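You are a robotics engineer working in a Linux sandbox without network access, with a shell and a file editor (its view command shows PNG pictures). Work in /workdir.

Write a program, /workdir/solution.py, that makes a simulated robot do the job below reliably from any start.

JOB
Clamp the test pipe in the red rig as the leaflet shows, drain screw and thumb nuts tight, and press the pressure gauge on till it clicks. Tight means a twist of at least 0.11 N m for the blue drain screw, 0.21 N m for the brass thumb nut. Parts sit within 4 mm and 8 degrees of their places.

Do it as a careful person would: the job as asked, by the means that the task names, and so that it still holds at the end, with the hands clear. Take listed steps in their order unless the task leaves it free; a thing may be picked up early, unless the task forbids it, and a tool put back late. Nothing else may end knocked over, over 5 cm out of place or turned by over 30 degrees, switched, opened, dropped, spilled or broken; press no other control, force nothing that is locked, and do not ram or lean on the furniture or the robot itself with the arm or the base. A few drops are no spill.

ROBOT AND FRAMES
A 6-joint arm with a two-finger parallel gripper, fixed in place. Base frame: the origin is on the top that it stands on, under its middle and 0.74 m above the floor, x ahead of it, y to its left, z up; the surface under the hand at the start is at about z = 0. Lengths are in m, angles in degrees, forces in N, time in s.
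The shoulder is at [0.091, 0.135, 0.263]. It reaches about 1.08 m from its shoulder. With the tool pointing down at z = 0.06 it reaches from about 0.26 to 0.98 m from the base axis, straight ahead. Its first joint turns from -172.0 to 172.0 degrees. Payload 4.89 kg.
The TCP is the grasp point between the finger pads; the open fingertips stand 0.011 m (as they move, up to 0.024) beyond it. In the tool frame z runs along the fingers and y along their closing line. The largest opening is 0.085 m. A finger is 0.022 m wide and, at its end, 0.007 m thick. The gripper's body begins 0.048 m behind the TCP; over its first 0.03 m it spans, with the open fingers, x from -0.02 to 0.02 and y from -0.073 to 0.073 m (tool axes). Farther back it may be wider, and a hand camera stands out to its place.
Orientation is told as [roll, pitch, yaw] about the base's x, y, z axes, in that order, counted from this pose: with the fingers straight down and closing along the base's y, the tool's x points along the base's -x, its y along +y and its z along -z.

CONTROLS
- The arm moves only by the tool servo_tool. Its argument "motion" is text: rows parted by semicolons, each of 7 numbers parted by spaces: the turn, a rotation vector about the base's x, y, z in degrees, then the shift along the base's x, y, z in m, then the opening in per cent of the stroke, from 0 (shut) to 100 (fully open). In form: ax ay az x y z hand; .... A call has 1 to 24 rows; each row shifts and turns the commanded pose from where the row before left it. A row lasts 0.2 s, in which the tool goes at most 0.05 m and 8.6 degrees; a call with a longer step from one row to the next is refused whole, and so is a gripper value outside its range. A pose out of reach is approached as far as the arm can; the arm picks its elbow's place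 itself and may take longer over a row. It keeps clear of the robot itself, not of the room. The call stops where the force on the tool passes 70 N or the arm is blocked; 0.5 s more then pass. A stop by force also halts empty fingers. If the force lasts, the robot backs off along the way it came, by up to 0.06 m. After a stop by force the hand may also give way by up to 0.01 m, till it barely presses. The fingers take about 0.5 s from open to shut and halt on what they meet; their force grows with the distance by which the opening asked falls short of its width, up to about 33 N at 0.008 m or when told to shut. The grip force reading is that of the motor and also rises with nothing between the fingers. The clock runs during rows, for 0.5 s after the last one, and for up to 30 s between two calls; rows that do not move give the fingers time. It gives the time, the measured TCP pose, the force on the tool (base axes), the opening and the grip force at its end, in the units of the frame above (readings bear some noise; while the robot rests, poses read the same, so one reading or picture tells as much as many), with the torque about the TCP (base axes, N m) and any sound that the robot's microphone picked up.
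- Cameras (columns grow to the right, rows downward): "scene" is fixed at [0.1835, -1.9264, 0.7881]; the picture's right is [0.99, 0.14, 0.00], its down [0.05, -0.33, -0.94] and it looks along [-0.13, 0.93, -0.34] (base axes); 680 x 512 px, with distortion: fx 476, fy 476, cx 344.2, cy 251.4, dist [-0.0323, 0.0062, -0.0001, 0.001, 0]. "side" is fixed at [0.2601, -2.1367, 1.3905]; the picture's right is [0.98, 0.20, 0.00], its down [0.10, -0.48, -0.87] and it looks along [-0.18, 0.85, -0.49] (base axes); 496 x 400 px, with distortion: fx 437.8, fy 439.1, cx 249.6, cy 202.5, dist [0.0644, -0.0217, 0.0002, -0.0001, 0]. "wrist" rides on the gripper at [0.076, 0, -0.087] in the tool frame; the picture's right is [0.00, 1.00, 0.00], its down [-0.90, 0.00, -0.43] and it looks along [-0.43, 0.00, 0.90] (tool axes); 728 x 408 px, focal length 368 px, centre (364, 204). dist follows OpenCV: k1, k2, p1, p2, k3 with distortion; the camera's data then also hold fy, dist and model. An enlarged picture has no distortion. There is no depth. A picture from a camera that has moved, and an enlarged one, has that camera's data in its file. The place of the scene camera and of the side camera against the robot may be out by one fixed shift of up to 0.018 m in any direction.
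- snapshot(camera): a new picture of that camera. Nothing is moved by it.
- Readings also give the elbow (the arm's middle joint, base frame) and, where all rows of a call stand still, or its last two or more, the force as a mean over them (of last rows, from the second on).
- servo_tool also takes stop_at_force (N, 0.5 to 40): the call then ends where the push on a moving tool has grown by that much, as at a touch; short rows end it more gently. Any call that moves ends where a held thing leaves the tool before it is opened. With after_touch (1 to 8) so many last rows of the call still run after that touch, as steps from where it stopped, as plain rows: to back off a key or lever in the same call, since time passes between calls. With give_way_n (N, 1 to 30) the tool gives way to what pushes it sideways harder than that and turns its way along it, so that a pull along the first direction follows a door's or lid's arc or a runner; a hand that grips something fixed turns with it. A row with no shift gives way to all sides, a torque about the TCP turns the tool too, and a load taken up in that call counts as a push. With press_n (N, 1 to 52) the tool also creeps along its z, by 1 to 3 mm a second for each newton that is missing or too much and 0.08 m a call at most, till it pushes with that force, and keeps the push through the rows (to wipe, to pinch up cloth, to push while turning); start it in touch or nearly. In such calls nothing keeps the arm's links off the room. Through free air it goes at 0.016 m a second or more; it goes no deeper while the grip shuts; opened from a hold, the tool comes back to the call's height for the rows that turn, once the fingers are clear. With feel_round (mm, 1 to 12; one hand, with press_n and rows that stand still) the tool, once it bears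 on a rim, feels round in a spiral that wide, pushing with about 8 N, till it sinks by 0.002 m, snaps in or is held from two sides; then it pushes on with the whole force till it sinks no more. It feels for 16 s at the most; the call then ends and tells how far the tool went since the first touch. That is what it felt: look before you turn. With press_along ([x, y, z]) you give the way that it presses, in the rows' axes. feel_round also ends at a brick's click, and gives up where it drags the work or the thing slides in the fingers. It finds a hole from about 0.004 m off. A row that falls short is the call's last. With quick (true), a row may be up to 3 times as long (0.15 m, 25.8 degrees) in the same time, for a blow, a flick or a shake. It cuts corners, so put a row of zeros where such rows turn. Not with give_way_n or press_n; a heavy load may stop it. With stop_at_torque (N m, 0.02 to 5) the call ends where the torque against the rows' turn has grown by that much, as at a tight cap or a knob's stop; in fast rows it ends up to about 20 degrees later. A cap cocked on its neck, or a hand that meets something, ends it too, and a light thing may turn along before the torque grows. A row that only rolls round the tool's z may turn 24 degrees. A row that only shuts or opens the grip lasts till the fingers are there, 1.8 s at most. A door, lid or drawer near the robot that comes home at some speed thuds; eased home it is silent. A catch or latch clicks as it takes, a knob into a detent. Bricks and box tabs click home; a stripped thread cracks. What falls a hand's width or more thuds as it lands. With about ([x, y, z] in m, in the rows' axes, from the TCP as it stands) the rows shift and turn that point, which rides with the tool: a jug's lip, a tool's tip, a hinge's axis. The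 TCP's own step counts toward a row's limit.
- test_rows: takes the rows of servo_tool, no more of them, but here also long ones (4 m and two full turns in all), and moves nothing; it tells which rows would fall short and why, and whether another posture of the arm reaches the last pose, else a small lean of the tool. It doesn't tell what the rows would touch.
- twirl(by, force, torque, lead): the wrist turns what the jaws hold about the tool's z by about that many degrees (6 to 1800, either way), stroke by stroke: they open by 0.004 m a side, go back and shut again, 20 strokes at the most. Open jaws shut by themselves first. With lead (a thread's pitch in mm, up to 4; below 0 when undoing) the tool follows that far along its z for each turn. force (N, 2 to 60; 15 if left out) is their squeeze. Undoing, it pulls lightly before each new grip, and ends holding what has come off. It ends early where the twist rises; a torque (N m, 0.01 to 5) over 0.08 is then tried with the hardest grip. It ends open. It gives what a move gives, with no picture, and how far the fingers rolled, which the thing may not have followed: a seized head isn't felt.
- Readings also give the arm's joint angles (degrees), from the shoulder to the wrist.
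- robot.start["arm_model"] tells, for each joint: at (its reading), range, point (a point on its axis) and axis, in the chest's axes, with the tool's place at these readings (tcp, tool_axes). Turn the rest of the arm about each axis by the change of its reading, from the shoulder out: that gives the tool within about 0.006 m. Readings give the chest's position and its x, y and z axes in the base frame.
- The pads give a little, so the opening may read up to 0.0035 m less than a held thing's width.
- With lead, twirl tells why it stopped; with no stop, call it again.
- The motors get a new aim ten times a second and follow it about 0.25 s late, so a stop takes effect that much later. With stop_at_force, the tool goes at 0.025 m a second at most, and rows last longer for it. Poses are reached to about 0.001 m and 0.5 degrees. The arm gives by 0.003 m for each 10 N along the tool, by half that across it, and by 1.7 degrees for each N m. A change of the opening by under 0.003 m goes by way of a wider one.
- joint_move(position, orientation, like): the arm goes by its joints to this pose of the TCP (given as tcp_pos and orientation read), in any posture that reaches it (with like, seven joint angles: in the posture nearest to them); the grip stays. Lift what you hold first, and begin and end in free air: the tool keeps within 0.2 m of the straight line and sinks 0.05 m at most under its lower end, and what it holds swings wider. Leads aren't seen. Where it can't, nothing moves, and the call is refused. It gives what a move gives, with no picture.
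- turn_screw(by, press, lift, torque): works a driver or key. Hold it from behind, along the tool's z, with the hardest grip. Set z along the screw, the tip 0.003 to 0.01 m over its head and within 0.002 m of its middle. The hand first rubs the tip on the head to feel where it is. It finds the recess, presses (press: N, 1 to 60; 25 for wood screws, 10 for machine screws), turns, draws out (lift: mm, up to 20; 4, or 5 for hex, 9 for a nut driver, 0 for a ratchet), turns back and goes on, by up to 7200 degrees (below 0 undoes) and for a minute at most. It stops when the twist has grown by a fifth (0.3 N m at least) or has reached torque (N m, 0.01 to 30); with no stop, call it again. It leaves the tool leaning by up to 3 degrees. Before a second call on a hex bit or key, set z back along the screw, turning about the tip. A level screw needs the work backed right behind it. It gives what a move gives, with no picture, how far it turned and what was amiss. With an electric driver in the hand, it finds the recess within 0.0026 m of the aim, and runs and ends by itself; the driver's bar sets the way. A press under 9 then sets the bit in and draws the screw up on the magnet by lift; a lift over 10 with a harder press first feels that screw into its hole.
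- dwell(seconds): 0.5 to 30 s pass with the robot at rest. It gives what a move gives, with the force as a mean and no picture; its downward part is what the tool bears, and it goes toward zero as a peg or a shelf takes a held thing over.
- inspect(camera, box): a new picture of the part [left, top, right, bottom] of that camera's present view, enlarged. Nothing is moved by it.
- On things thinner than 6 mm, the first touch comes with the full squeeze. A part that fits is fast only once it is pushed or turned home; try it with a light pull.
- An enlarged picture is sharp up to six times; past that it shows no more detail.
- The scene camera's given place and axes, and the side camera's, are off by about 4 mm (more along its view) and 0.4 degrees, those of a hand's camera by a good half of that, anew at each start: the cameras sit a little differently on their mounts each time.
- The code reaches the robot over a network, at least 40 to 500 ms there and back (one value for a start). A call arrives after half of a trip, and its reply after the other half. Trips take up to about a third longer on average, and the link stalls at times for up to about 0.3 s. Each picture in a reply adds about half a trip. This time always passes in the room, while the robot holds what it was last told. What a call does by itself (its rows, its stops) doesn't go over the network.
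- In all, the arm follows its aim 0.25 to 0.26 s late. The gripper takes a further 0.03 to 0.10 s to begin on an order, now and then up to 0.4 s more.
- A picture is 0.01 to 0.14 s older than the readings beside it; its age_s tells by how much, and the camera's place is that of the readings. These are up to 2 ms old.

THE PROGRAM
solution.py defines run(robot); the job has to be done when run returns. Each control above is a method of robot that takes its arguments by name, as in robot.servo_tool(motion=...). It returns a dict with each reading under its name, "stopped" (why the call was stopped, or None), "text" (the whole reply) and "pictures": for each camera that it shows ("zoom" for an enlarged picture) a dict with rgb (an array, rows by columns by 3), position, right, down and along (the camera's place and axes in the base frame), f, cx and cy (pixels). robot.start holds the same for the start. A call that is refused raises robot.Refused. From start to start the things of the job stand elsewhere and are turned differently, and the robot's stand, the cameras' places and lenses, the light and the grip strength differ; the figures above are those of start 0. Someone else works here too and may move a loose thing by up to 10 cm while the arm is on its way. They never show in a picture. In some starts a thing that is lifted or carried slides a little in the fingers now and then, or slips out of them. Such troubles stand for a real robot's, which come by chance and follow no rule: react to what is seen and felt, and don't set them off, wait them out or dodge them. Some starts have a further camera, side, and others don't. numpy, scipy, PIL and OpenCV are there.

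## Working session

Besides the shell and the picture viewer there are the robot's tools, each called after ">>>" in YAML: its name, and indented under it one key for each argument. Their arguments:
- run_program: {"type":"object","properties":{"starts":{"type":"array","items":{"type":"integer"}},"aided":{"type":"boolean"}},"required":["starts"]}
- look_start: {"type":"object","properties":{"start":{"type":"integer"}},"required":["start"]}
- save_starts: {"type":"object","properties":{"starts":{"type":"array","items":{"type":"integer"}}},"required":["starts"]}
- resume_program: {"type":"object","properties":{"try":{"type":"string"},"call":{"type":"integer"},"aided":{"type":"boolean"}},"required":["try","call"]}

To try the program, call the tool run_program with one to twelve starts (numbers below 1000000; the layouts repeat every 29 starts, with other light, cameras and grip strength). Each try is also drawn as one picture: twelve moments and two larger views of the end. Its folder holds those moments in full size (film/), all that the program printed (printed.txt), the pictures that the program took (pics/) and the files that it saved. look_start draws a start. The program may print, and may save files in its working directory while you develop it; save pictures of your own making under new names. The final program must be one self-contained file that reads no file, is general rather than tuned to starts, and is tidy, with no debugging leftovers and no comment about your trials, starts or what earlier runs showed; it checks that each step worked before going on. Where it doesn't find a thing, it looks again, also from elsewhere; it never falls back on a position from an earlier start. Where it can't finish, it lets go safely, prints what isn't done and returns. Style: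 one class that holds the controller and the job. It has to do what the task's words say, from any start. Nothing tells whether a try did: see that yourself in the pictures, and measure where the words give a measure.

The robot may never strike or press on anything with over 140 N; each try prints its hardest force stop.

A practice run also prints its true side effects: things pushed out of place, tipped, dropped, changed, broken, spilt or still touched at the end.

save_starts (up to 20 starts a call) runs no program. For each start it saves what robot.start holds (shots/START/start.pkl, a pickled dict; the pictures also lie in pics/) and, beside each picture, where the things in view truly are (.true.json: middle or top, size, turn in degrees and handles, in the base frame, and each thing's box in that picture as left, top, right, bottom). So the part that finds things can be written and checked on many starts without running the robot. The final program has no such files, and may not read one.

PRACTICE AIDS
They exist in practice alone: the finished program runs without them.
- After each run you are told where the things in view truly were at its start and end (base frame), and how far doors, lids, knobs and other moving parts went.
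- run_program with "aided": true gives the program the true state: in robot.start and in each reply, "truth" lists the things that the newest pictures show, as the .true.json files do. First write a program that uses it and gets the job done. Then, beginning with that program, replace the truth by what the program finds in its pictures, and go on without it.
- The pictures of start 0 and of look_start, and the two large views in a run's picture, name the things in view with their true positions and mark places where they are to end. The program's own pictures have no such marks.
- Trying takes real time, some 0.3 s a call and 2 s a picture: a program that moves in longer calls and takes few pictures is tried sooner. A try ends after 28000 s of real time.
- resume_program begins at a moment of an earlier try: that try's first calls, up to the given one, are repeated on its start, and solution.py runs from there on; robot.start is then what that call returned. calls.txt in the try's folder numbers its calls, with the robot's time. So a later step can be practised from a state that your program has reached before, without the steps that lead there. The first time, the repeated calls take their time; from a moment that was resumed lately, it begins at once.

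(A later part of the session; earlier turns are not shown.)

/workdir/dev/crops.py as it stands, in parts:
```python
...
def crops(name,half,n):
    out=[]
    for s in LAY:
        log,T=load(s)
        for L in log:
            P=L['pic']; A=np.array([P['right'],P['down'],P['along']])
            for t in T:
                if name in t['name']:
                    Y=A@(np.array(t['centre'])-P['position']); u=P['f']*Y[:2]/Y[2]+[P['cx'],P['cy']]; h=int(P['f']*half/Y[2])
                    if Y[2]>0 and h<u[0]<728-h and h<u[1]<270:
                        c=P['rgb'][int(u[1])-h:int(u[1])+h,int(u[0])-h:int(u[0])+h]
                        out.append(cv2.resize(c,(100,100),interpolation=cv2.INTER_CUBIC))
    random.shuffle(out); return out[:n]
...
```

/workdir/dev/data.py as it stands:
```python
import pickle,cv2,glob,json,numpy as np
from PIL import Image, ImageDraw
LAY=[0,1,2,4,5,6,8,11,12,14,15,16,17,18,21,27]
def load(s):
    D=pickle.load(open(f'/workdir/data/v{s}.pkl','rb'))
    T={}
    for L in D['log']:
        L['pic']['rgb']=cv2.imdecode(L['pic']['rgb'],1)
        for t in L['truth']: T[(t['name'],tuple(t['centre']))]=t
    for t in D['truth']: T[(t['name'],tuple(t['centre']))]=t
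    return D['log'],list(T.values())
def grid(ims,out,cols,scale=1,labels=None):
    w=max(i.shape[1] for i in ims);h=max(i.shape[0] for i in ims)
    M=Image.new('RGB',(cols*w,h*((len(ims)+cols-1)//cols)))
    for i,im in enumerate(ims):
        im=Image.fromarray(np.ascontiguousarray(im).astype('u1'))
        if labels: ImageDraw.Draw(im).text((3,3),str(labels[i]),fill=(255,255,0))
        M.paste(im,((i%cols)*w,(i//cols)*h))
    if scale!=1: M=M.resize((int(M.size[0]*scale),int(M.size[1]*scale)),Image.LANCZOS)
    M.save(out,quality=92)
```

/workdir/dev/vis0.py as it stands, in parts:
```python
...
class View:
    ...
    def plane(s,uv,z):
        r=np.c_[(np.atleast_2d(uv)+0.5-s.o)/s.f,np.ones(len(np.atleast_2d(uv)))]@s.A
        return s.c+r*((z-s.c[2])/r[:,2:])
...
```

View /workdir/view/a.jpg

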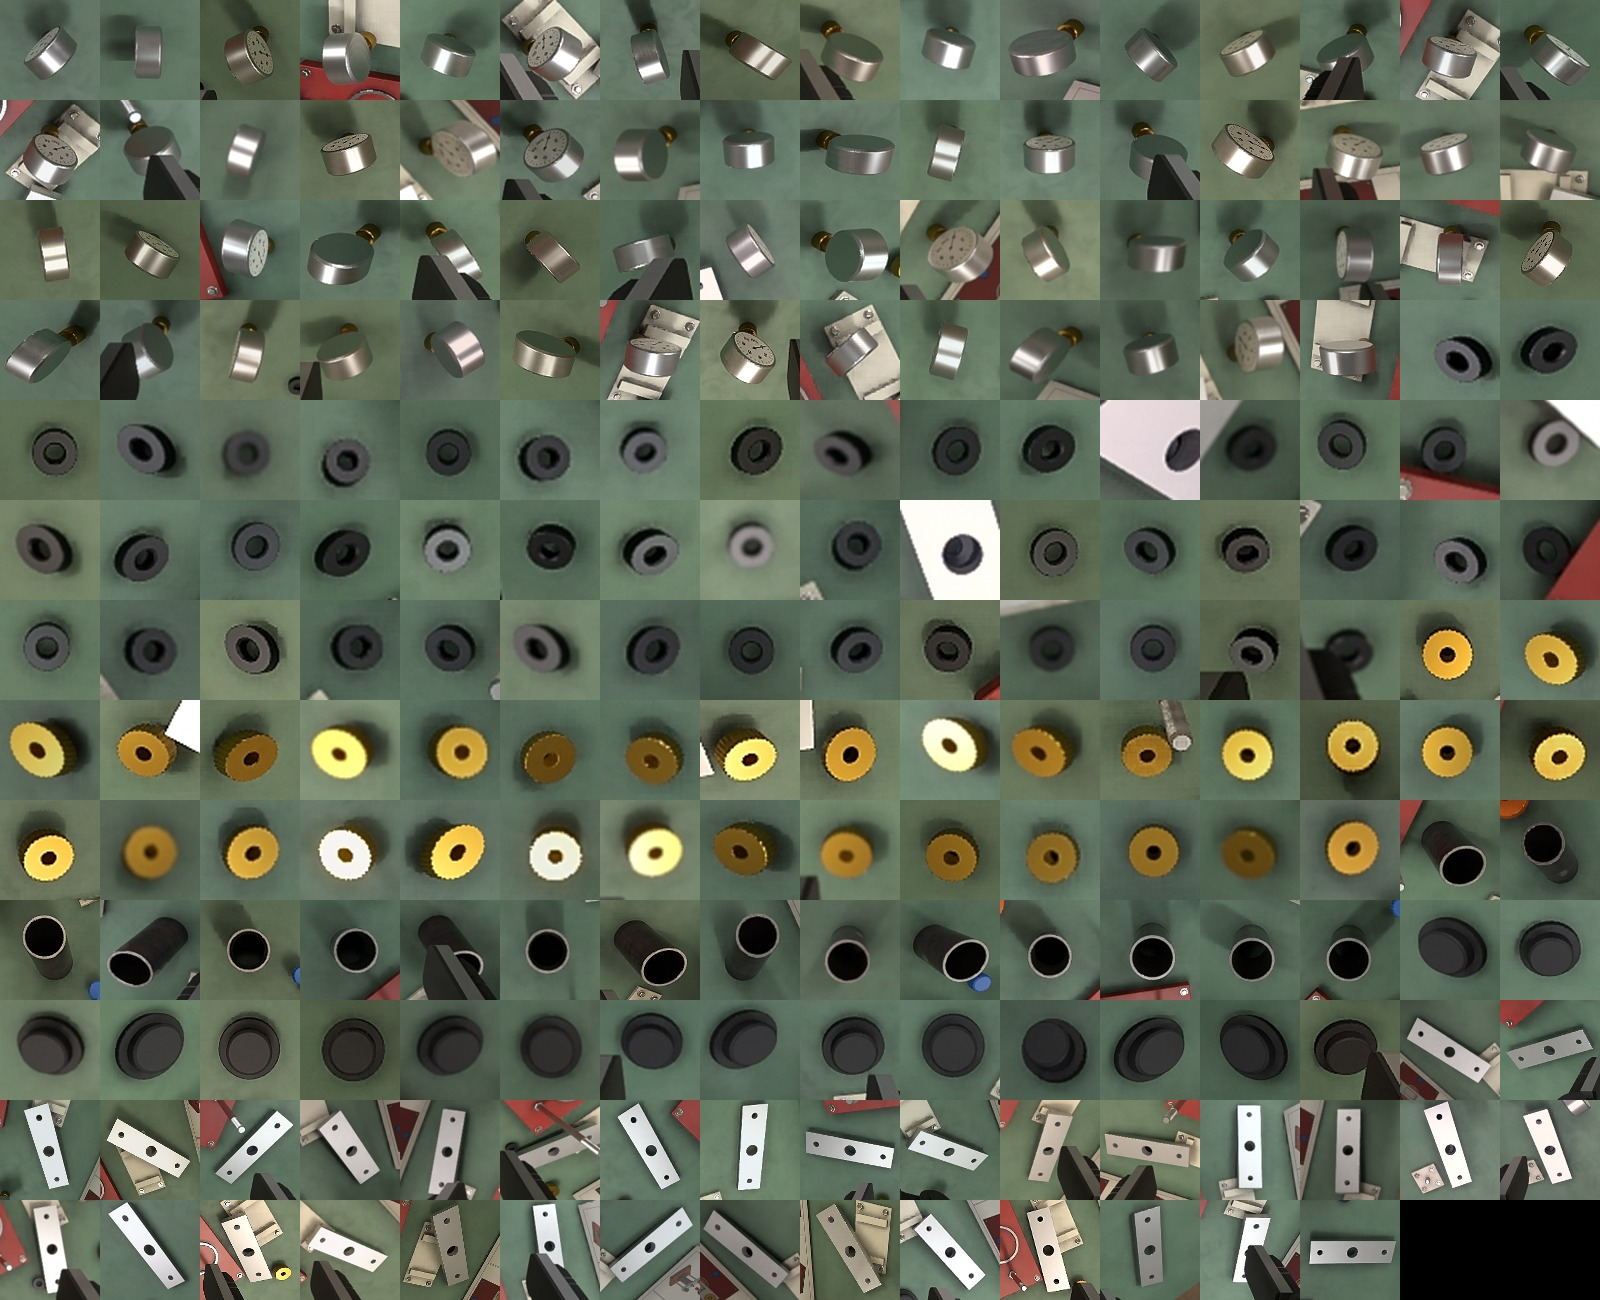

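View /workdir/view/b.jpg

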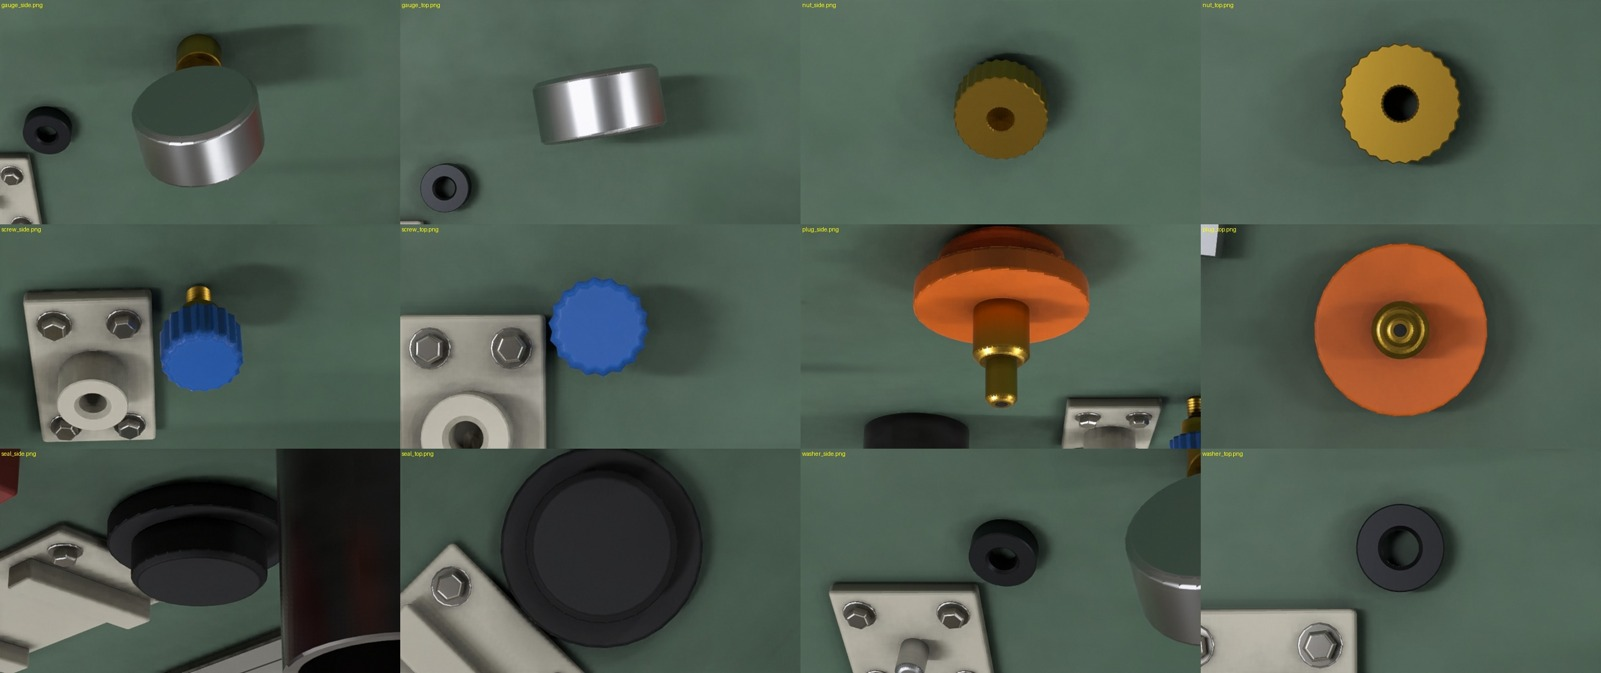

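```bash
cd /workdir; mkdir -p src; cat > src/a_geometry.py <<'E'
"""Build the leak-test set-up of the leaflet on the red rig.

The hand camera finds the rig and the parts by fitting models of them to the edges in its
pictures. Each part is gripped where the hand has room, measured again between the fingers,
fed in by feel and checked in a last picture. Lengths are in m, angles in degrees.
"""
from types import SimpleNamespace

import cv2
import numpy as np
from scipy.spatial.transform import Rotation

X, Y, Z = np.eye(3)


# ---------------------------------------------------------------- poses and solids

def unit(v):
    return v / np.maximum(np.linalg.norm(v, axis=-1, keepdims=True), 1e-12)


def turn(axis, degrees):
    return Rotation.from_rotvec(np.multiply(axis, degrees), degrees=True).as_matrix()


def frame(place=(0, 0, 0), axes=np.eye(3)):
    pose = np.eye(4)
    pose[:3, :3], pose[:3, 3] = axes, place
    return pose


def carry(pose, points):
    return np.asarray(points) @ pose[:3, :3].T + pose[:3, 3]


def shifted(pose, by):
    return frame(pose[:3, 3] + by, pose[:3, :3])


def angle(a, b):
    return np.degrees(np.arccos(np.clip(unit(a) @ unit(b), -1, 1)))


def gap(a, b):
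    """Level distance between two poses."""
    return np.linalg.norm(a[:2, 3] - b[:2, 3])


def circle(radius, z=0.0, x=0.0, y=0.0, count=12):
    a = np.arange(count) * 2 * np.pi / count
    return np.column_stack([x + radius * np.cos(a), y + radius * np.sin(a), np.full(count, z)])


def prism(outline, low, high, rounded=False, pose=np.eye(4), step=0.004):
    """A convex block: a counter-clockwise outline drawn out along z.

    Each row of its edges holds a point, the edge's direction, the normals of the two faces that
    meet there, and 1 where the edge shows only as an outline (the side of a cylinder).
    """
    def along(a, b):
        count = max(1, round(np.linalg.norm(b - a) / step))
        return a + (b - a) * ((np.arange(count) + 0.5) / count)[:, None]

    foot = np.column_stack([np.asarray(outline)[:, :2], np.full(len(outline), low)])
    rise = Z * (high - low)
    ways = unit(np.roll(foot, -1, axis=0) - foot)
    sides = np.cross(ways, Z)
    edges = []
    for i, (a, b) in enumerate(zip(foot, np.roll(foot, -1, axis=0))):
        edges += [[*p, *ways[i], *sides[i], *-Z, 0] for p in along(a, b)]
        edges += [[*p, *ways[i], *sides[i], *Z, 0] for p in along(a + rise, b + rise)]
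        edges += [[*p, *Z, *sides[i], *sides[i - 1], rounded] for p in along(a, a + rise)]
    edges = np.array(edges, float)
    edges[:, :12] = (edges[:, :12].reshape(-1, 3) @ pose[:3, :3].T).reshape(-1, 12)
    edges[:, :3] += pose[:3, 3]
    normals = np.vstack([sides, -Z, Z]) @ pose[:3, :3].T
    corners = carry(pose, np.vstack([foot, foot + rise]))
    return SimpleNamespace(corners=corners, normals=normals, edges=edges,
                           limits=(corners @ normals.T).max(axis=0))


def box(xs, ys, zs, **more):
    return prism([(xs[0], ys[0]), (xs[1], ys[0]), (xs[1], ys[1]), (xs[0], ys[1])], *zs, **more)


def cylinder(radius, low, high, x=0.0, y=0.0, **more):
    count = int(np.clip(4 * round(radius / 0.002), 16, 48))
    return prism(circle(radius / np.cos(np.pi / count), 0, x, y, count), low, high, True, **more)


def bore(radius, z, x=0.0, y=0.0, facing=Z):
    """The edges of a hole's mouth."""
    points = circle(radius, z, x, y, int(np.clip(radius / 0.0005, 12, 48)))
    ways = unit(np.cross(Z, points - [x, y, z]))
    return np.array([[*p, *w, *facing, *facing, 0] for p, w in zip(points, ways)])


def through(radius, height, x=0.0):
    return np.vstack([bore(radius, height, x), bore(radius, 0.0, x, facing=-Z)])


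def solid(blocks, bores=(), **facts):
    return SimpleNamespace(blocks=blocks, corners=np.vstack([b.corners for b in blocks]),
                           edges=np.vstack([b.edges for b in blocks] + list(bores)), **facts)


def pierced(model, eye, points, reach=1.0, inset=0.0003):
    """Which lines from the eye to the points (model's axes) run into the model."""
    hit = np.zeros(len(points), bool)
    for block in model.blocks:
        rate = (points - eye) @ block.normals.T
        at = (block.limits - inset - block.normals @ eye) / np.where(rate == 0, 1e-12, rate)
        enter = np.where(rate < 0, at, 0).max(axis=1)
        hit |= enter < np.minimum(np.where(rate >= 0, at, np.inf).min(axis=1), reach)
    return hit


E
cat > src/b_models.py <<'E'
# ---------------------------------------------------------------- the things of the job
# The rig's origin is on the table under its ring; x runs through the studs, -y is its front.

PLATE, STUD, STUD_TOP, BOSS, BOSS_TOP = 0.016, 0.058, 0.150, -0.070, 0.030
RIG = solid([box((-0.0895, 0.0895), (-0.0876, 0.0477), (0, PLATE)),
             cylinder(0.0336, PLATE, 0.021), cylinder(0.0097, PLATE, BOSS_TOP, y=BOSS),
             cylinder(0.004, PLATE, STUD_TOP, x=-STUD), cylinder(0.004, PLATE, STUD_TOP, x=STUD)],
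            [bore(0.0298, 0.021), bore(0.0057, BOSS_TOP, y=BOSS)])
LEAFLET = solid([prism([(-0.0965, 0), (0.0965, 0), (0.06, 0.265)], -0.21, 0.21, step=0.015,
                       pose=frame(axes=np.column_stack([Y, Z, X])))])

# A part's origin is the middle of its underside. skin: points that show its colour.
PARTS = {
    "screw": solid([cylinder(0.004, 0, 0.017), cylinder(0.0124, 0.017, 0.033)],
                   colour="blue", skin=circle(0.007, 0.03)),
    "seal": solid([cylinder(0.028, 0, 0.008), cylinder(0.0205, 0.008, 0.0195)],
                  colour="dark", skin=np.vstack([circle(0.012, 0.019), circle(0.024, 0.008)])),
    "pipe": solid([cylinder(0.0243, 0, 0.08)], [through(0.0213, 0.08)],
                  colour="dark", skin=circle(0.015, 0.078)),
    "plug": solid([cylinder(0.0205, 0, 0.012), cylinder(0.028, 0.012, 0.02),
                   cylinder(0.009, 0.02, 0.038), cylinder(0.005, 0.038, 0.052)],
                  colour="orange", skin=circle(0.021, 0.018)),
    "bar": solid([box((-0.075, 0.075), (-0.02, 0.02), (0, 0.012))],
                 [through(0.01, 0.012), through(0.005, 0.012, -STUD), through(0.005, 0.012, STUD)],
                 colour="metal", skin=np.array([(x, y, 0.012) for y in (-0.013, 0.013)
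                                                for x in np.linspace(-0.065, 0.065, 8)])),
    "washer": solid([cylinder(0.011, 0, 0.008)], [through(0.005, 0.008)],
                    colour="grey", skin=circle(0.008, 0.007)),
    "nut": solid([cylinder(0.009, 0, 0.005), cylinder(0.0148, 0.005, 0.016)],
                 [through(0.0045, 0.016)], colour="brass", skin=circle(0.01, 0.016)),
    "gauge": solid([cylinder(0.009, 0, 0.028),
                    cylinder(0.025, -0.0115, 0.0115, pose=frame((0, 0, 0.052), turn(X, 90)))],
                   colour="metal", skin=np.array([(x, y, 0.074) for y in (-0.006, 0.006)
                                                  for x in (-0.01, -0.003, 0.003, 0.01)])),
}


E
cat > src/c_robot.py <<'E'
# ---------------------------------------------------------------- the robot's shape

STROKE = 0.085
CAMERA = np.array([0.076, 0.0, -0.087])
CAMERA_LEAN = 25.6


def fingertip(width):
    """How far the fingertips stand beyond the TCP."""
    return np.sqrt(0.05715 ** 2 - (width / 2 - 0.0052) ** 2) - 0.0326


def finger_boxes(width):
    """x, |y| and z ranges that a finger takes up."""
    half, tip = width / 2, fingertip(width)
    return [((-0.011, 0.011), (half, half + 0.007), (tip - 0.04, tip)),
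            ((-0.011, 0.011), (half, half + 0.0135), (tip - 0.045, tip - 0.007)),
            ((-0.02, 0.02), (half, half + 0.024), (tip - 0.07, tip - 0.036)),
            ((-0.02, 0.02), (half, 0.073), (-0.09, tip - 0.056))]


def fingers(width):
    return solid([box(xs, sorted(side * np.array(ys)), zs, step=1)
                  for xs, ys, zs in finger_boxes(width) for side in (-1, 1)])


E
cat > src/d_vision.py <<'E'
# ---------------------------------------------------------------- pictures

TABLE_GREEN = np.array([86.0, 116.0, 94.0])


def make_view(picture, tool=None, width=None, mount=np.eye(4)):
    """A picture with its camera's pose; mount corrects a hand camera's seat on the tool."""
    axes = Rotation.from_matrix(np.array([picture[k] for k in ("right", "down", "along")]).T)
    told = frame(picture["position"], axes.as_matrix())
    view = SimpleNamespace(image=cv2.GaussianBlur(picture["rgb"].astype(np.float32), (0, 0), 0.7),
                           focal=picture["f"], centre=np.array([picture["cx"], picture["cy"]]) - 0.5,
                           told=told, pose=told, tool=tool, screens=[])
    if tool is not None:
        view.screens.append((fingers(width), tool))
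        remount(view, mount)
    return view


def remount(view, mount):
    view.pose = view.tool @ mount @ np.linalg.inv(view.tool) @ view.told


def project(view, points):
    local = (points - view.pose[:3, 3]) @ view.pose[:3, :3]
    return view.centre + view.focal * local[..., :2] / np.maximum(local[..., 2:], 0.005)


def rays(view, pixels):
    flat = (np.asarray(pixels, float) - view.centre) / view.focal
    return np.column_stack([flat, np.ones(len(flat))]) @ view.pose[:3, :3].T


def on_level(view, pixels, z):
    """Where the pixels' lines of sight meet a level plane."""
    ways, eye = rays(view, pixels), view.pose[:3, 3]
    return eye + ways * (z - eye[2]) / np.minimum(ways[:, 2:], -1e-3)


def in_picture(view, pixels, margin=2):
    size = np.array(view.image.shape[1::-1])
    return ((pixels >= margin) & (pixels < size - 1 - margin)).all(axis=-1)


def lookup(layer, pixels, *more):
    u, v = np.moveaxis(np.rint(pixels).astype(int), -1, 0)
    return layer[(v.clip(0, layer.shape[0] - 1), u.clip(0, layer.shape[1] - 1), *more)]


def silhouette(view, things, grow=0):
    mask = np.zeros(view.image.shape[:2], np.uint8)
    for model, pose in things:
        for block in model.blocks:
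            pixels = project(view, carry(pose, block.corners)).clip(-2e4, 2e4)
            cv2.fillConvexPoly(mask, cv2.convexHull(np.rint(pixels).astype(np.int32)), 1)
    return cv2.dilate(mask, np.ones((2 * grow + 1,) * 2, np.uint8)) > 0


def redness(image):
    r, g, b = np.moveaxis(image, 2, 0)
    return (r > 1.55 * g) & (r > 1.55 * b) & (g - b < 0.13 * r) & (r > 40)


def colours(view):
    """Masks of the colours in a picture, with the table's green as the standard of the light."""
    if not hasattr(view, "masks"):
        r, g, b = np.moveaxis(view.image, 2, 0)
        green = (g > 1.08 * r) & (g > 1.04 * b) & (g > 35)
        light = np.median(view.image[green], axis=0) if green.mean() > 0.02 else TABLE_GREEN
        glare = (r > 225) & (g > 225)
        view.balanced = view.image * (TABLE_GREEN / light).astype(np.float32)
        r, g, b = np.moveaxis(view.balanced + 1, 2, 0)
        table = (g > 1.16 * r) & (g > 1.1 * b) & (b > 0.8 * r) & (g > 24)
        plain = ~table & (np.maximum(r, b) < 1.35 * g + 6) & (b > 0.68 * r - 6)
        view.masks = dict(
            table=table, red=redness(view.balanced), blue=(b > 1.5 * r) & (b > 1.25 * g) & (b > 50),
            orange=(r > 1.6 * g) & (g - b > 0.13 * r) & (r > 70) & (r > 2.5 * b),
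            brass=((r > 0.95 * g) & (r < 1.75 * g) & (b < 0.62 * g) & (r > 45)) | glare,
            dark=~table & (np.maximum(np.maximum(r, g), b) < 95), grey=plain & (g < 175),
            metal=(plain & (g > 60)) | glare)
    return view.masks


def outlines(view, model, pose, screens=()):
    """The model's edges that the camera can see: points, their normals and which are its rim."""
    back = np.linalg.inv(pose)
    eye, edges = carry(back, view.pose[:3, 3]), model.edges
    one, other = (((eye - edges[:, :3]) * edges[:, k:k + 3]).sum(axis=1) > 0 for k in (6, 9))
    edges = edges[np.where(edges[:, 12] > 0, one ^ other, one | other)]
    edges = edges[~pierced(model, eye, edges[:, :3])]
    normals = unit(np.cross(edges[:, 3:6], edges[:, :3] - eye))
    normals *= np.where((normals * (edges[:, 6:9] + edges[:, 9:12])).sum(axis=1) < 0, -1, 1)[:, None]
    rim = ~pierced(model, eye, edges[:, :3] + 0.0005 * normals, reach=np.inf)
    mouth = (edges[:, 6:9] == edges[:, 9:12]).all(axis=1)
    points, normals = carry(pose, edges[:, :3]), normals @ pose[:3, :3].T
    seen = in_picture(view, project(view, points))
    for screen, where in [*view.screens, *screens]:
        back = np.linalg.inv(where)
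        seen &= ~pierced(screen, carry(back, view.pose[:3, 3]), carry(back, points), inset=0.0)
    share = seen[rim | mouth].mean() if (rim | mouth).any() else 0.0
    return SimpleNamespace(points=points[seen], normals=normals[seen], rim=rim[seen],
                           mouth=mouth[seen], share=share)


def edge_gaps(view, lines, reach):
    """How far, in m along the normals, the picture's edges lie from the model's; nan for none."""
    sight = lines.points - view.pose[:3, 3]
    across = lines.normals @ view.pose[:3, :2]
    scale = view.focal / (sight @ view.pose[:3, 2] * np.linalg.norm(across, axis=1))
    across = unit(across)
    span = max(2.0, reach * np.median(scale))
    steps = np.arange(-np.ceil(span) - 2, np.ceil(span) + 2.1, 0.5)
    spots = project(view, lines.points)[:, None] + steps[:, None] * across[:, None]
    beside = 1.5 * across[:, None, ::-1] * (1, -1)
    left, middle, right = (cv2.remap(view.image, (spots + k * beside).astype(np.float32), None,
                                     cv2.INTER_CUBIC, borderMode=cv2.BORDER_REPLICATE)
                           for k in (-1, 0, 1))
    profile = (left + middle + right) / 3
    slope = np.linalg.norm(profile[:, 2:] - profile[:, :-2], axis=2)
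    slant = np.linalg.norm(left - right, axis=2)[:, 2:-2] / 3
    before, here, after = slope[:, :-2], slope[:, 1:-1], slope[:, 2:]
    peak = (here >= before) & (here > after) & (here > 4) & (slant < 0.6 * here)
    best = (np.sqrt(here) * peak * np.exp(-(steps[2:-2] / span) ** 2)).argmax(axis=1)
    before, here, after, peak = (a[np.arange(len(best)), best] for a in (before, here, after, peak))
    found = steps[2:-2][best] + 0.25 * (before - after) / np.minimum(before - 2 * here + after, -1e-6)
    return np.where(peak, found / scale, np.nan), scale


def fit(views, model, pose, slack, reaches, screens=(), mount=None):
    """Move a model until its edges lie on those of the pictures.

    slack tells how far it may shift (m) and turn (degrees) along and about the base's axes. With
    a mount, the camera's seat on the tool is fitted as well, in place.
    """
    slack = np.concatenate([slack[:3], np.radians(slack[3:]), [0.005] * 3 + [0.01] * 3])
    moved = np.zeros(12)
    for reach in reaches:
        rows, gaps, noise = [], [], []
        for view in views:
            lines = outlines(view, model, pose, screens)
            if not len(lines.points):
                continue
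            off, scale = edge_gaps(view, lines, reach)
            at, n, axes = lines.points, lines.normals, view.tool[:3, :3]
            seat = np.hstack([n @ axes, np.cross(at - view.tool[:3, 3], n) @ axes])
            good = np.isfinite(off)
            rows.append(np.hstack([n, np.cross(at - pose[:3, 3], n), -seat * (mount is not None)])[good])
            gaps.append(off[good])
            noise.append(np.maximum(0.4 / scale, 0.0002)[good] * np.where(lines.rim | lines.mouth, 1, 2)[good])
        if sum(map(len, gaps)) < 8:
            break
        rows, gaps, noise = np.vstack(rows), np.concatenate(gaps), np.concatenate(noise)
        step = np.zeros(12)
        for loose in (0.8, 0.5, 0.3, 0.2, 0.15):
            weight = 1 / (1 + ((gaps - rows @ step) / np.maximum(loose * reach, noise)) ** 2) ** 2
            weighted = rows.T * weight / (3 * noise) ** 2
            step = np.linalg.solve(weighted @ rows + np.diag(slack ** -2.0),
                                   weighted @ gaps - moved / slack ** 2)
        moved += step
        pose = frame(pose[:3, 3] + step[:3], Rotation.from_rotvec(step[3:6]).as_matrix() @ pose[:3, :3])
        if mount is not None:
            mount[:] = frame(step[6:9], Rotation.from_rotvec(step[9:]).as_matrix()) @ mount
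            for view in views:
                remount(view, mount)
    return pose


def support(view, model, pose, screens=()):
    """The share of the model's rim and holes, as far as in sight, that has an edge on it."""
    lines = outlines(view, model, pose, screens)
    telling = lines.rim | lines.mouth
    if telling.sum() < 8:
        return 0.0
    off, scale = edge_gaps(view, lines, 0.001)
    return (np.abs(np.nan_to_num(off, nan=1)) < np.maximum(1 / scale, 0.0007))[telling].mean()


def red_plates(view):
    """Rough poses of the red patches that have about the size of the rig's plate, best first."""
    red = cv2.morphologyEx(redness(view.image).astype(np.uint8), cv2.MORPH_CLOSE, np.ones((3, 3)))
    found = []
    for contour in cv2.findContours(red, cv2.RETR_EXTERNAL, cv2.CHAIN_APPROX_NONE)[0]:
        rim = on_level(view, cv2.convexHull(contour)[:, 0], PLATE)[:, :2].astype(np.float32)
        middle, sides, yaw = cv2.minAreaRect(rim)
        misfit = abs(cv2.contourArea(rim) / 0.0245 - 1)
        if misfit < 0.6 and 0.25 < np.hypot(*middle) < 1.05:
            found.append((misfit, frame((*middle, 0), turn(Z, yaw + 90 * (sides[0] < sides[1])))))
    return [pose for _, pose in sorted(found, key=lambda f: f[0])]


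def find_rig(view):
    """The rig's pose in a picture from above, or None."""
    tries = [fit([view], RIG, plate @ frame(axes=turn(Z, yaw)) @ frame((0, 0.02, 0)),
                 (0.02, 0.02, 0.005, 0.3, 0.3, 10), (0.008, 0.005, 0.003, 0.002))
             for plate in red_plates(view) for yaw in (0, 180)]
    best = max(tries, key=lambda pose: support(view, RIG, pose), default=None)
    return best if best is not None and support(view, RIG, best) > 0.6 else None


E
cat > dev/lib.py <<'E'
import sys,glob,time; sys.path.insert(0,'/workdir/dev')
from data import *
for f in sorted(glob.glob('/workdir/src/[a-e]_*.py')): exec(compile(open(f).read(),f,'exec'))
np.set_printoptions(precision=4,suppress=True,linewidth=170)
def draw(view,things,img=None,k=1):
    im=view.image.clip(0,255).astype('u1') if img is None else img
    im=cv2.resize(im,None,fx=k,fy=k,interpolation=cv2.INTER_CUBIC) if k!=1 else im.copy()
    for m,p in things:
        L=outlines(view,m,p)
        for u,r in zip(project(view,L.points),L.rim|L.mouth):
            cv2.circle(im,tuple(np.rint((u+0.5)*k-0.5).astype(int)),0 if k==1 else 1,(255,0,255) if r else (0,255,255),-1)
    return im
def views_of(log,mount=np.eye(4)): return [make_view(L['pic'],frame(L['p'],L['R']),L['w'],mount) for L in log]
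KIND={'blue drain screw':'screw','black seal':'seal','test pipe':'pipe','orange plug':'plug','clamp bar':'bar','black washer':'washer','brass thumb nut':'nut','pressure gauge':'gauge','leaflet':'leaflet'}
def true_pose(t):
    return frame((*t['centre'][:2],t['centre'][2]-t['size'][2]/2 if t['foot_top_z'][0]>0.001 or t['tilt']>1 else 0),turn(Z,t['yaw']))
def yaw_of(p): return np.degrees(np.arctan2(p[1,0],p[0,0]))
E
cat > dev/t2.py <<'E'
exec(open('/workdir/dev/lib.py').read())
out={}
for s in LAY:
    log,T=load(s); V=views_of(log); t0=time.time()
    rig=find_rig(V[0]); s0=support(V[0],RIG,rig)
    rig=frame((*rig[:2,3],0),turn(Z,yaw_of(rig)))
    mount=np.eye(4); use=[V[0]]+V[2:6]
    rig=fit(use,RIG,rig,(0.02,0.02,0.0001,0.01,0.01,5),(0.008,0.006,0.004,0.003,0.002,0.0015,0.001,0.001),mount=mount)
    for v in V: remount(v,mount)
    errs=[]
    for L,v in zip(log,V):
        if L['tag'].startswith('hover'):
            for t in T:
                if t['name']==L['tag'][6:] and np.hypot(*(L['p'][:2]-t['centre'][:2]))<0.01 and KIND[t['name']]!='bar':
                    p0=true_pose(t); p=fit([v],PARTS[KIND[t['name']]],p0,(0.01,0.01,0.0001,0.01,0.01,5),(0.003,0.002,0.001)); errs.append((p[:2,3]-p0[:2,3])*1e3)
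    errs=np.array(errs)
    print(s,'%.2f'%s0,[round(support(v,RIG,rig),2) for v in use],rig[:3,3],'%.1f'%yaw_of(rig),mount[:3,3]*1e3,Rotation.from_matrix(mount[:3,:3]).as_rotvec()*1e3,'err mean',errs.mean(0).round(2),'sd',errs.std(0).round(2),'%.1fs'%(time.time()-t0))
    out[s]=(rig,mount)
    if s==0: grid([draw(v,[(RIG,rig)],(v.image*np.where(silhouette(v,v.screens)[...,None],[1,1,2.5],1)).clip(0,255).astype('u1')) for v in (V[0],V[2],V[8],V[9])],'/workdir/view/a.jpg',2)
pickle.dump(out,open('/workdir/data/rigs.pkl','wb'))
E
python3 dev/t2.py 2>&1 | sed 's/np.float64//g'
```

```text
0 0.97 [(0.95), (0.94), (0.96), (0.98), (0.91)] [ 0.4669 -0.4094 -0.    ] -45.0 [ 1.2177  2.0825 -4.7779] [-0.2378  2.324  -2.9148] err mean [0.33 0.44] sd [0.52 0.37] 0.4s
1 0.96 [(0.95), (0.89), (0.91), (0.91), (0.9)] [ 0.3606 -0.4455 -0.    ] -45.2 [ 3.3606  0.3483 -6.9266] [0.3836 8.8154 5.4215] err mean [ 0.23 -0.21] sd [0.52 0.28] 0.5s
2 0.97 [(0.97), (0.95), (0.85), (0.99), (0.91)] [ 0.3963 -0.4099 -0.    ] -45.0 [ 1.7485  1.2401 -3.7546] [-1.1141 -1.7469 -6.4674] err mean [ 0.29 -0.25] sd [0.34 0.44] 0.5s
4 0.96 [(0.95), (0.93), (0.94), (0.97), (0.91)] [ 0.5733 -0.3036  0.    ] -45.1 [-0.6433 -1.1051  0.8035] [-1.4532  3.1958 -1.903 ] err mean [0.63 0.29] sd [0.44 0.5 ] 0.4s
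5 0.97 [(0.97), (0.92), (0.94), (0.92), (0.91)] [ 0.397  -0.5512 -0.    ] -45.1 [-1.038  -1.5258 -0.4185] [-1.0466 -1.6846 -0.9164] err mean [1.16 0.02] sd [0.33 0.55] 0.4s
6 0.97 [(0.97), (0.86), (0.92), (0.96), (0.91)] [ 0.3967 -0.4811 -0.    ] -45.1 [ 0.1642  0.57   -2.6333] [-2.0656 -1.8074 -1.8946] err mean [ 0.75 -0.63] sd [0.47 0.25] 0.4s
8 0.97 [(0.95), (0.93), (0.96), (0.95), (0.91)] [0.4101 0.3248 0.    ] 45.0 [-0.2763 -0.6749 -1.8741] [ 1.2892 -0.3789 -1.4039] err mean [ 0.19 -0.51] sd [0.53 0.27] 0.4s
11 0.94 [(0.93), (0.87), (0.93), (0.97), (0.92)] [ 0.3963 -0.4097 -0.    ] -45.2 [-0.1021  3.9693 -3.0929] [ 0.276  -0.7108  1.7463] err mean [0.16 0.34] sd [0.37 0.31] 0.4s
12 0.97 [(0.94), (0.93), (0.99), (0.95), (0.95)] [ 0.3247 -0.4806 -0.    ] -44.7 [ 1.4637 -1.7443 -1.6805] [ 0.7399 -0.5733 -1.988 ] err mean [-0.48 -0.06] sd [0.34 0.25] 0.4s
14 0.93 [(0.92), (0.87), (0.89), (0.95), (0.8)] [ 0.3609 -0.3739 -0.    ] -45.1 [-3.0221  1.5654  2.6927] [-0.1121 -0.6587  4.0767] err mean [0.21 0.71] sd [0.36 0.48] 0.4s
15 0.95 [(0.95), (0.96), (0.95), (0.92), (0.88)] [ 0.5012 -0.3752 -0.    ] -44.9 [-1.541  -1.0899 -7.67  ] [-4.0858 -5.1023  1.5719] err mean [-0.78 -0.71] sd [0.71 0.3 ] 0.3s
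16 0.96 [(0.95), (0.9), (0.93), (0.96), (0.9)] [ 0.6693 -0.1093  0.    ] -0.2 [-3.0333  1.9458  4.5024] [-3.2656  0.7307 -2.1847] err mean [-0.32  0.48] sd [0.54 0.29] 0.3s
17 0.93 [(0.93), (0.94), (0.87), (0.94), (0.9)] [ 0.3094 -0.4809  0.    ] 90.0 [0.5702 1.0186 0.7421] [-2.1576  1.1412  0.8919] err mean [-0.65 -0.6 ] sd [0.28 0.62] 0.4s
18 0.91 [(0.89), (0.85), (0.93), (0.89), (0.85)] [ 0.4311 -0.446   0.    ] -45.1 [-0.9261 -0.9883  0.2488] [-1.0966 -0.3521  4.9414] err mean [-0.26 -0.51] sd [0.43 0.34] 0.3s
21 0.92 [(0.92), (0.9), (0.95), (0.84), (0.93)] [ 0.3956 -0.4812 -0.    ] -45.2 [-1.4722 -0.0233 -4.2268] [ 3.3216 -2.5937  1.8249] err mean [-0.69 -0.5 ] sd [0.36 0.38] 0.4s
27 0.96 [(0.96), (0.86), (0.92), (0.92), (0.85)] [ 0.5732 -0.3753 -0.    ] -45.0 [ 0.3743  1.3935 -3.2136] [-4.4569 -1.3034 -0.3374] err mean [ 0.26 -0.83] sd [0.26 0.59] 0.4s
```

View /workdir/view/a.jpg

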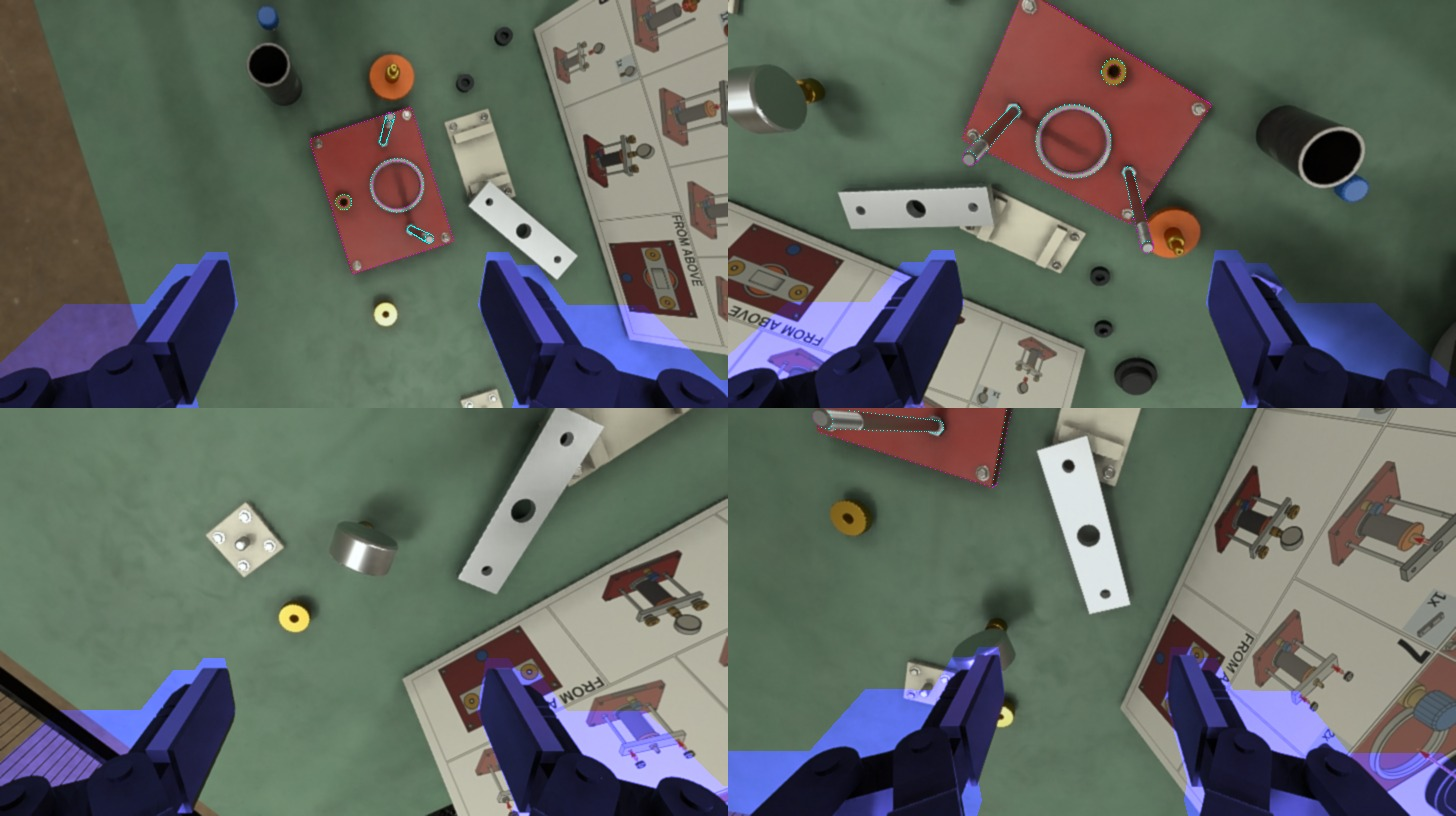

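```bash
cd /workdir; cat > dev/t3.py <<'E'
exec(open('/workdir/dev/lib.py').read())
RG=pickle.load(open('/workdir/data/rigs.pkl','rb'))
ims=[];allp=[]
for s in LAY:
    log,T=load(s); rig,mount=RG[s]; V=views_of(log,mount); B=np.linalg.inv(rig)
    for t in T:
        p=B@true_pose(t)
        if t['name']=='leaflet':
            print(s,p[:2,3],'%.0f'%yaw_of(p),t['size'])
            if s in (1,17,8,5):
                v=V[0] if s!=5 else V[1]; im=v.image.clip(0,255).astype('u1')
                for u in project(v,carry(true_pose(t),LEAFLET.edges[:,:3])): cv2.circle(im,tuple(np.rint(u).astype(int)),1,(255,0,255),-1)
                sl=np.array([(x,y,z) for x in np.arange(-0.1,0.21,0.05) for y in np.arange(-0.2,0.21,0.05) for z in (0.06,)])
                ims.append(im)
        else: allp.append(p[:2,3])
allp=np.array(allp); print(allp.min(0),allp.max(0))
ims+= [np.array(Image.open(f'/workdir/runs/008_start3/base{i}.png')) for i in (1,2)]
grid(ims,'/workdir/view/a.jpg',2)
E
python3 dev/t3.py
```

```text
0 [0.0728 0.3248] -0 [0.42, 0.193, 0.265]
1 [0.0039 0.3266] 1 [0.42, 0.193, 0.265]
2 [-0.0043  0.2953] -5 [0.42, 0.193, 0.265]
4 [-0.0005  0.3177] 0 [0.42, 0.193, 0.265]
5 [-0.0064  0.3042] 1 [0.42, 0.193, 0.265]
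6 [0.0089 0.3248] -1 [0.42, 0.193, 0.265]
8 [0.0009 0.3191] -0 [0.42, 0.193, 0.265]
11 [0.0726 0.3236] -1 [0.42, 0.193, 0.265]
12 [-0.0629  0.3213] -1 [0.42, 0.193, 0.265]
14 [-0.0929  0.3244] 0 [0.42, 0.193, 0.265]
15 [0.0521 0.316 ] -2 [0.42, 0.193, 0.265]
16 [0.0779 0.2975] 4 [0.42, 0.193, 0.265]
17 [-0.0241  0.3114] 2 [0.42, 0.193, 0.265]
18 [-0.0093  0.304 ] -1 [0.42, 0.193, 0.265]
21 [-0.0252  0.327 ] 0 [0.42, 0.193, 0.265]
27 [0.0964 0.3077] 4 [0.42, 0.193, 0.265]
[-0.3735 -0.2521] [0.4205 0.2402]
```

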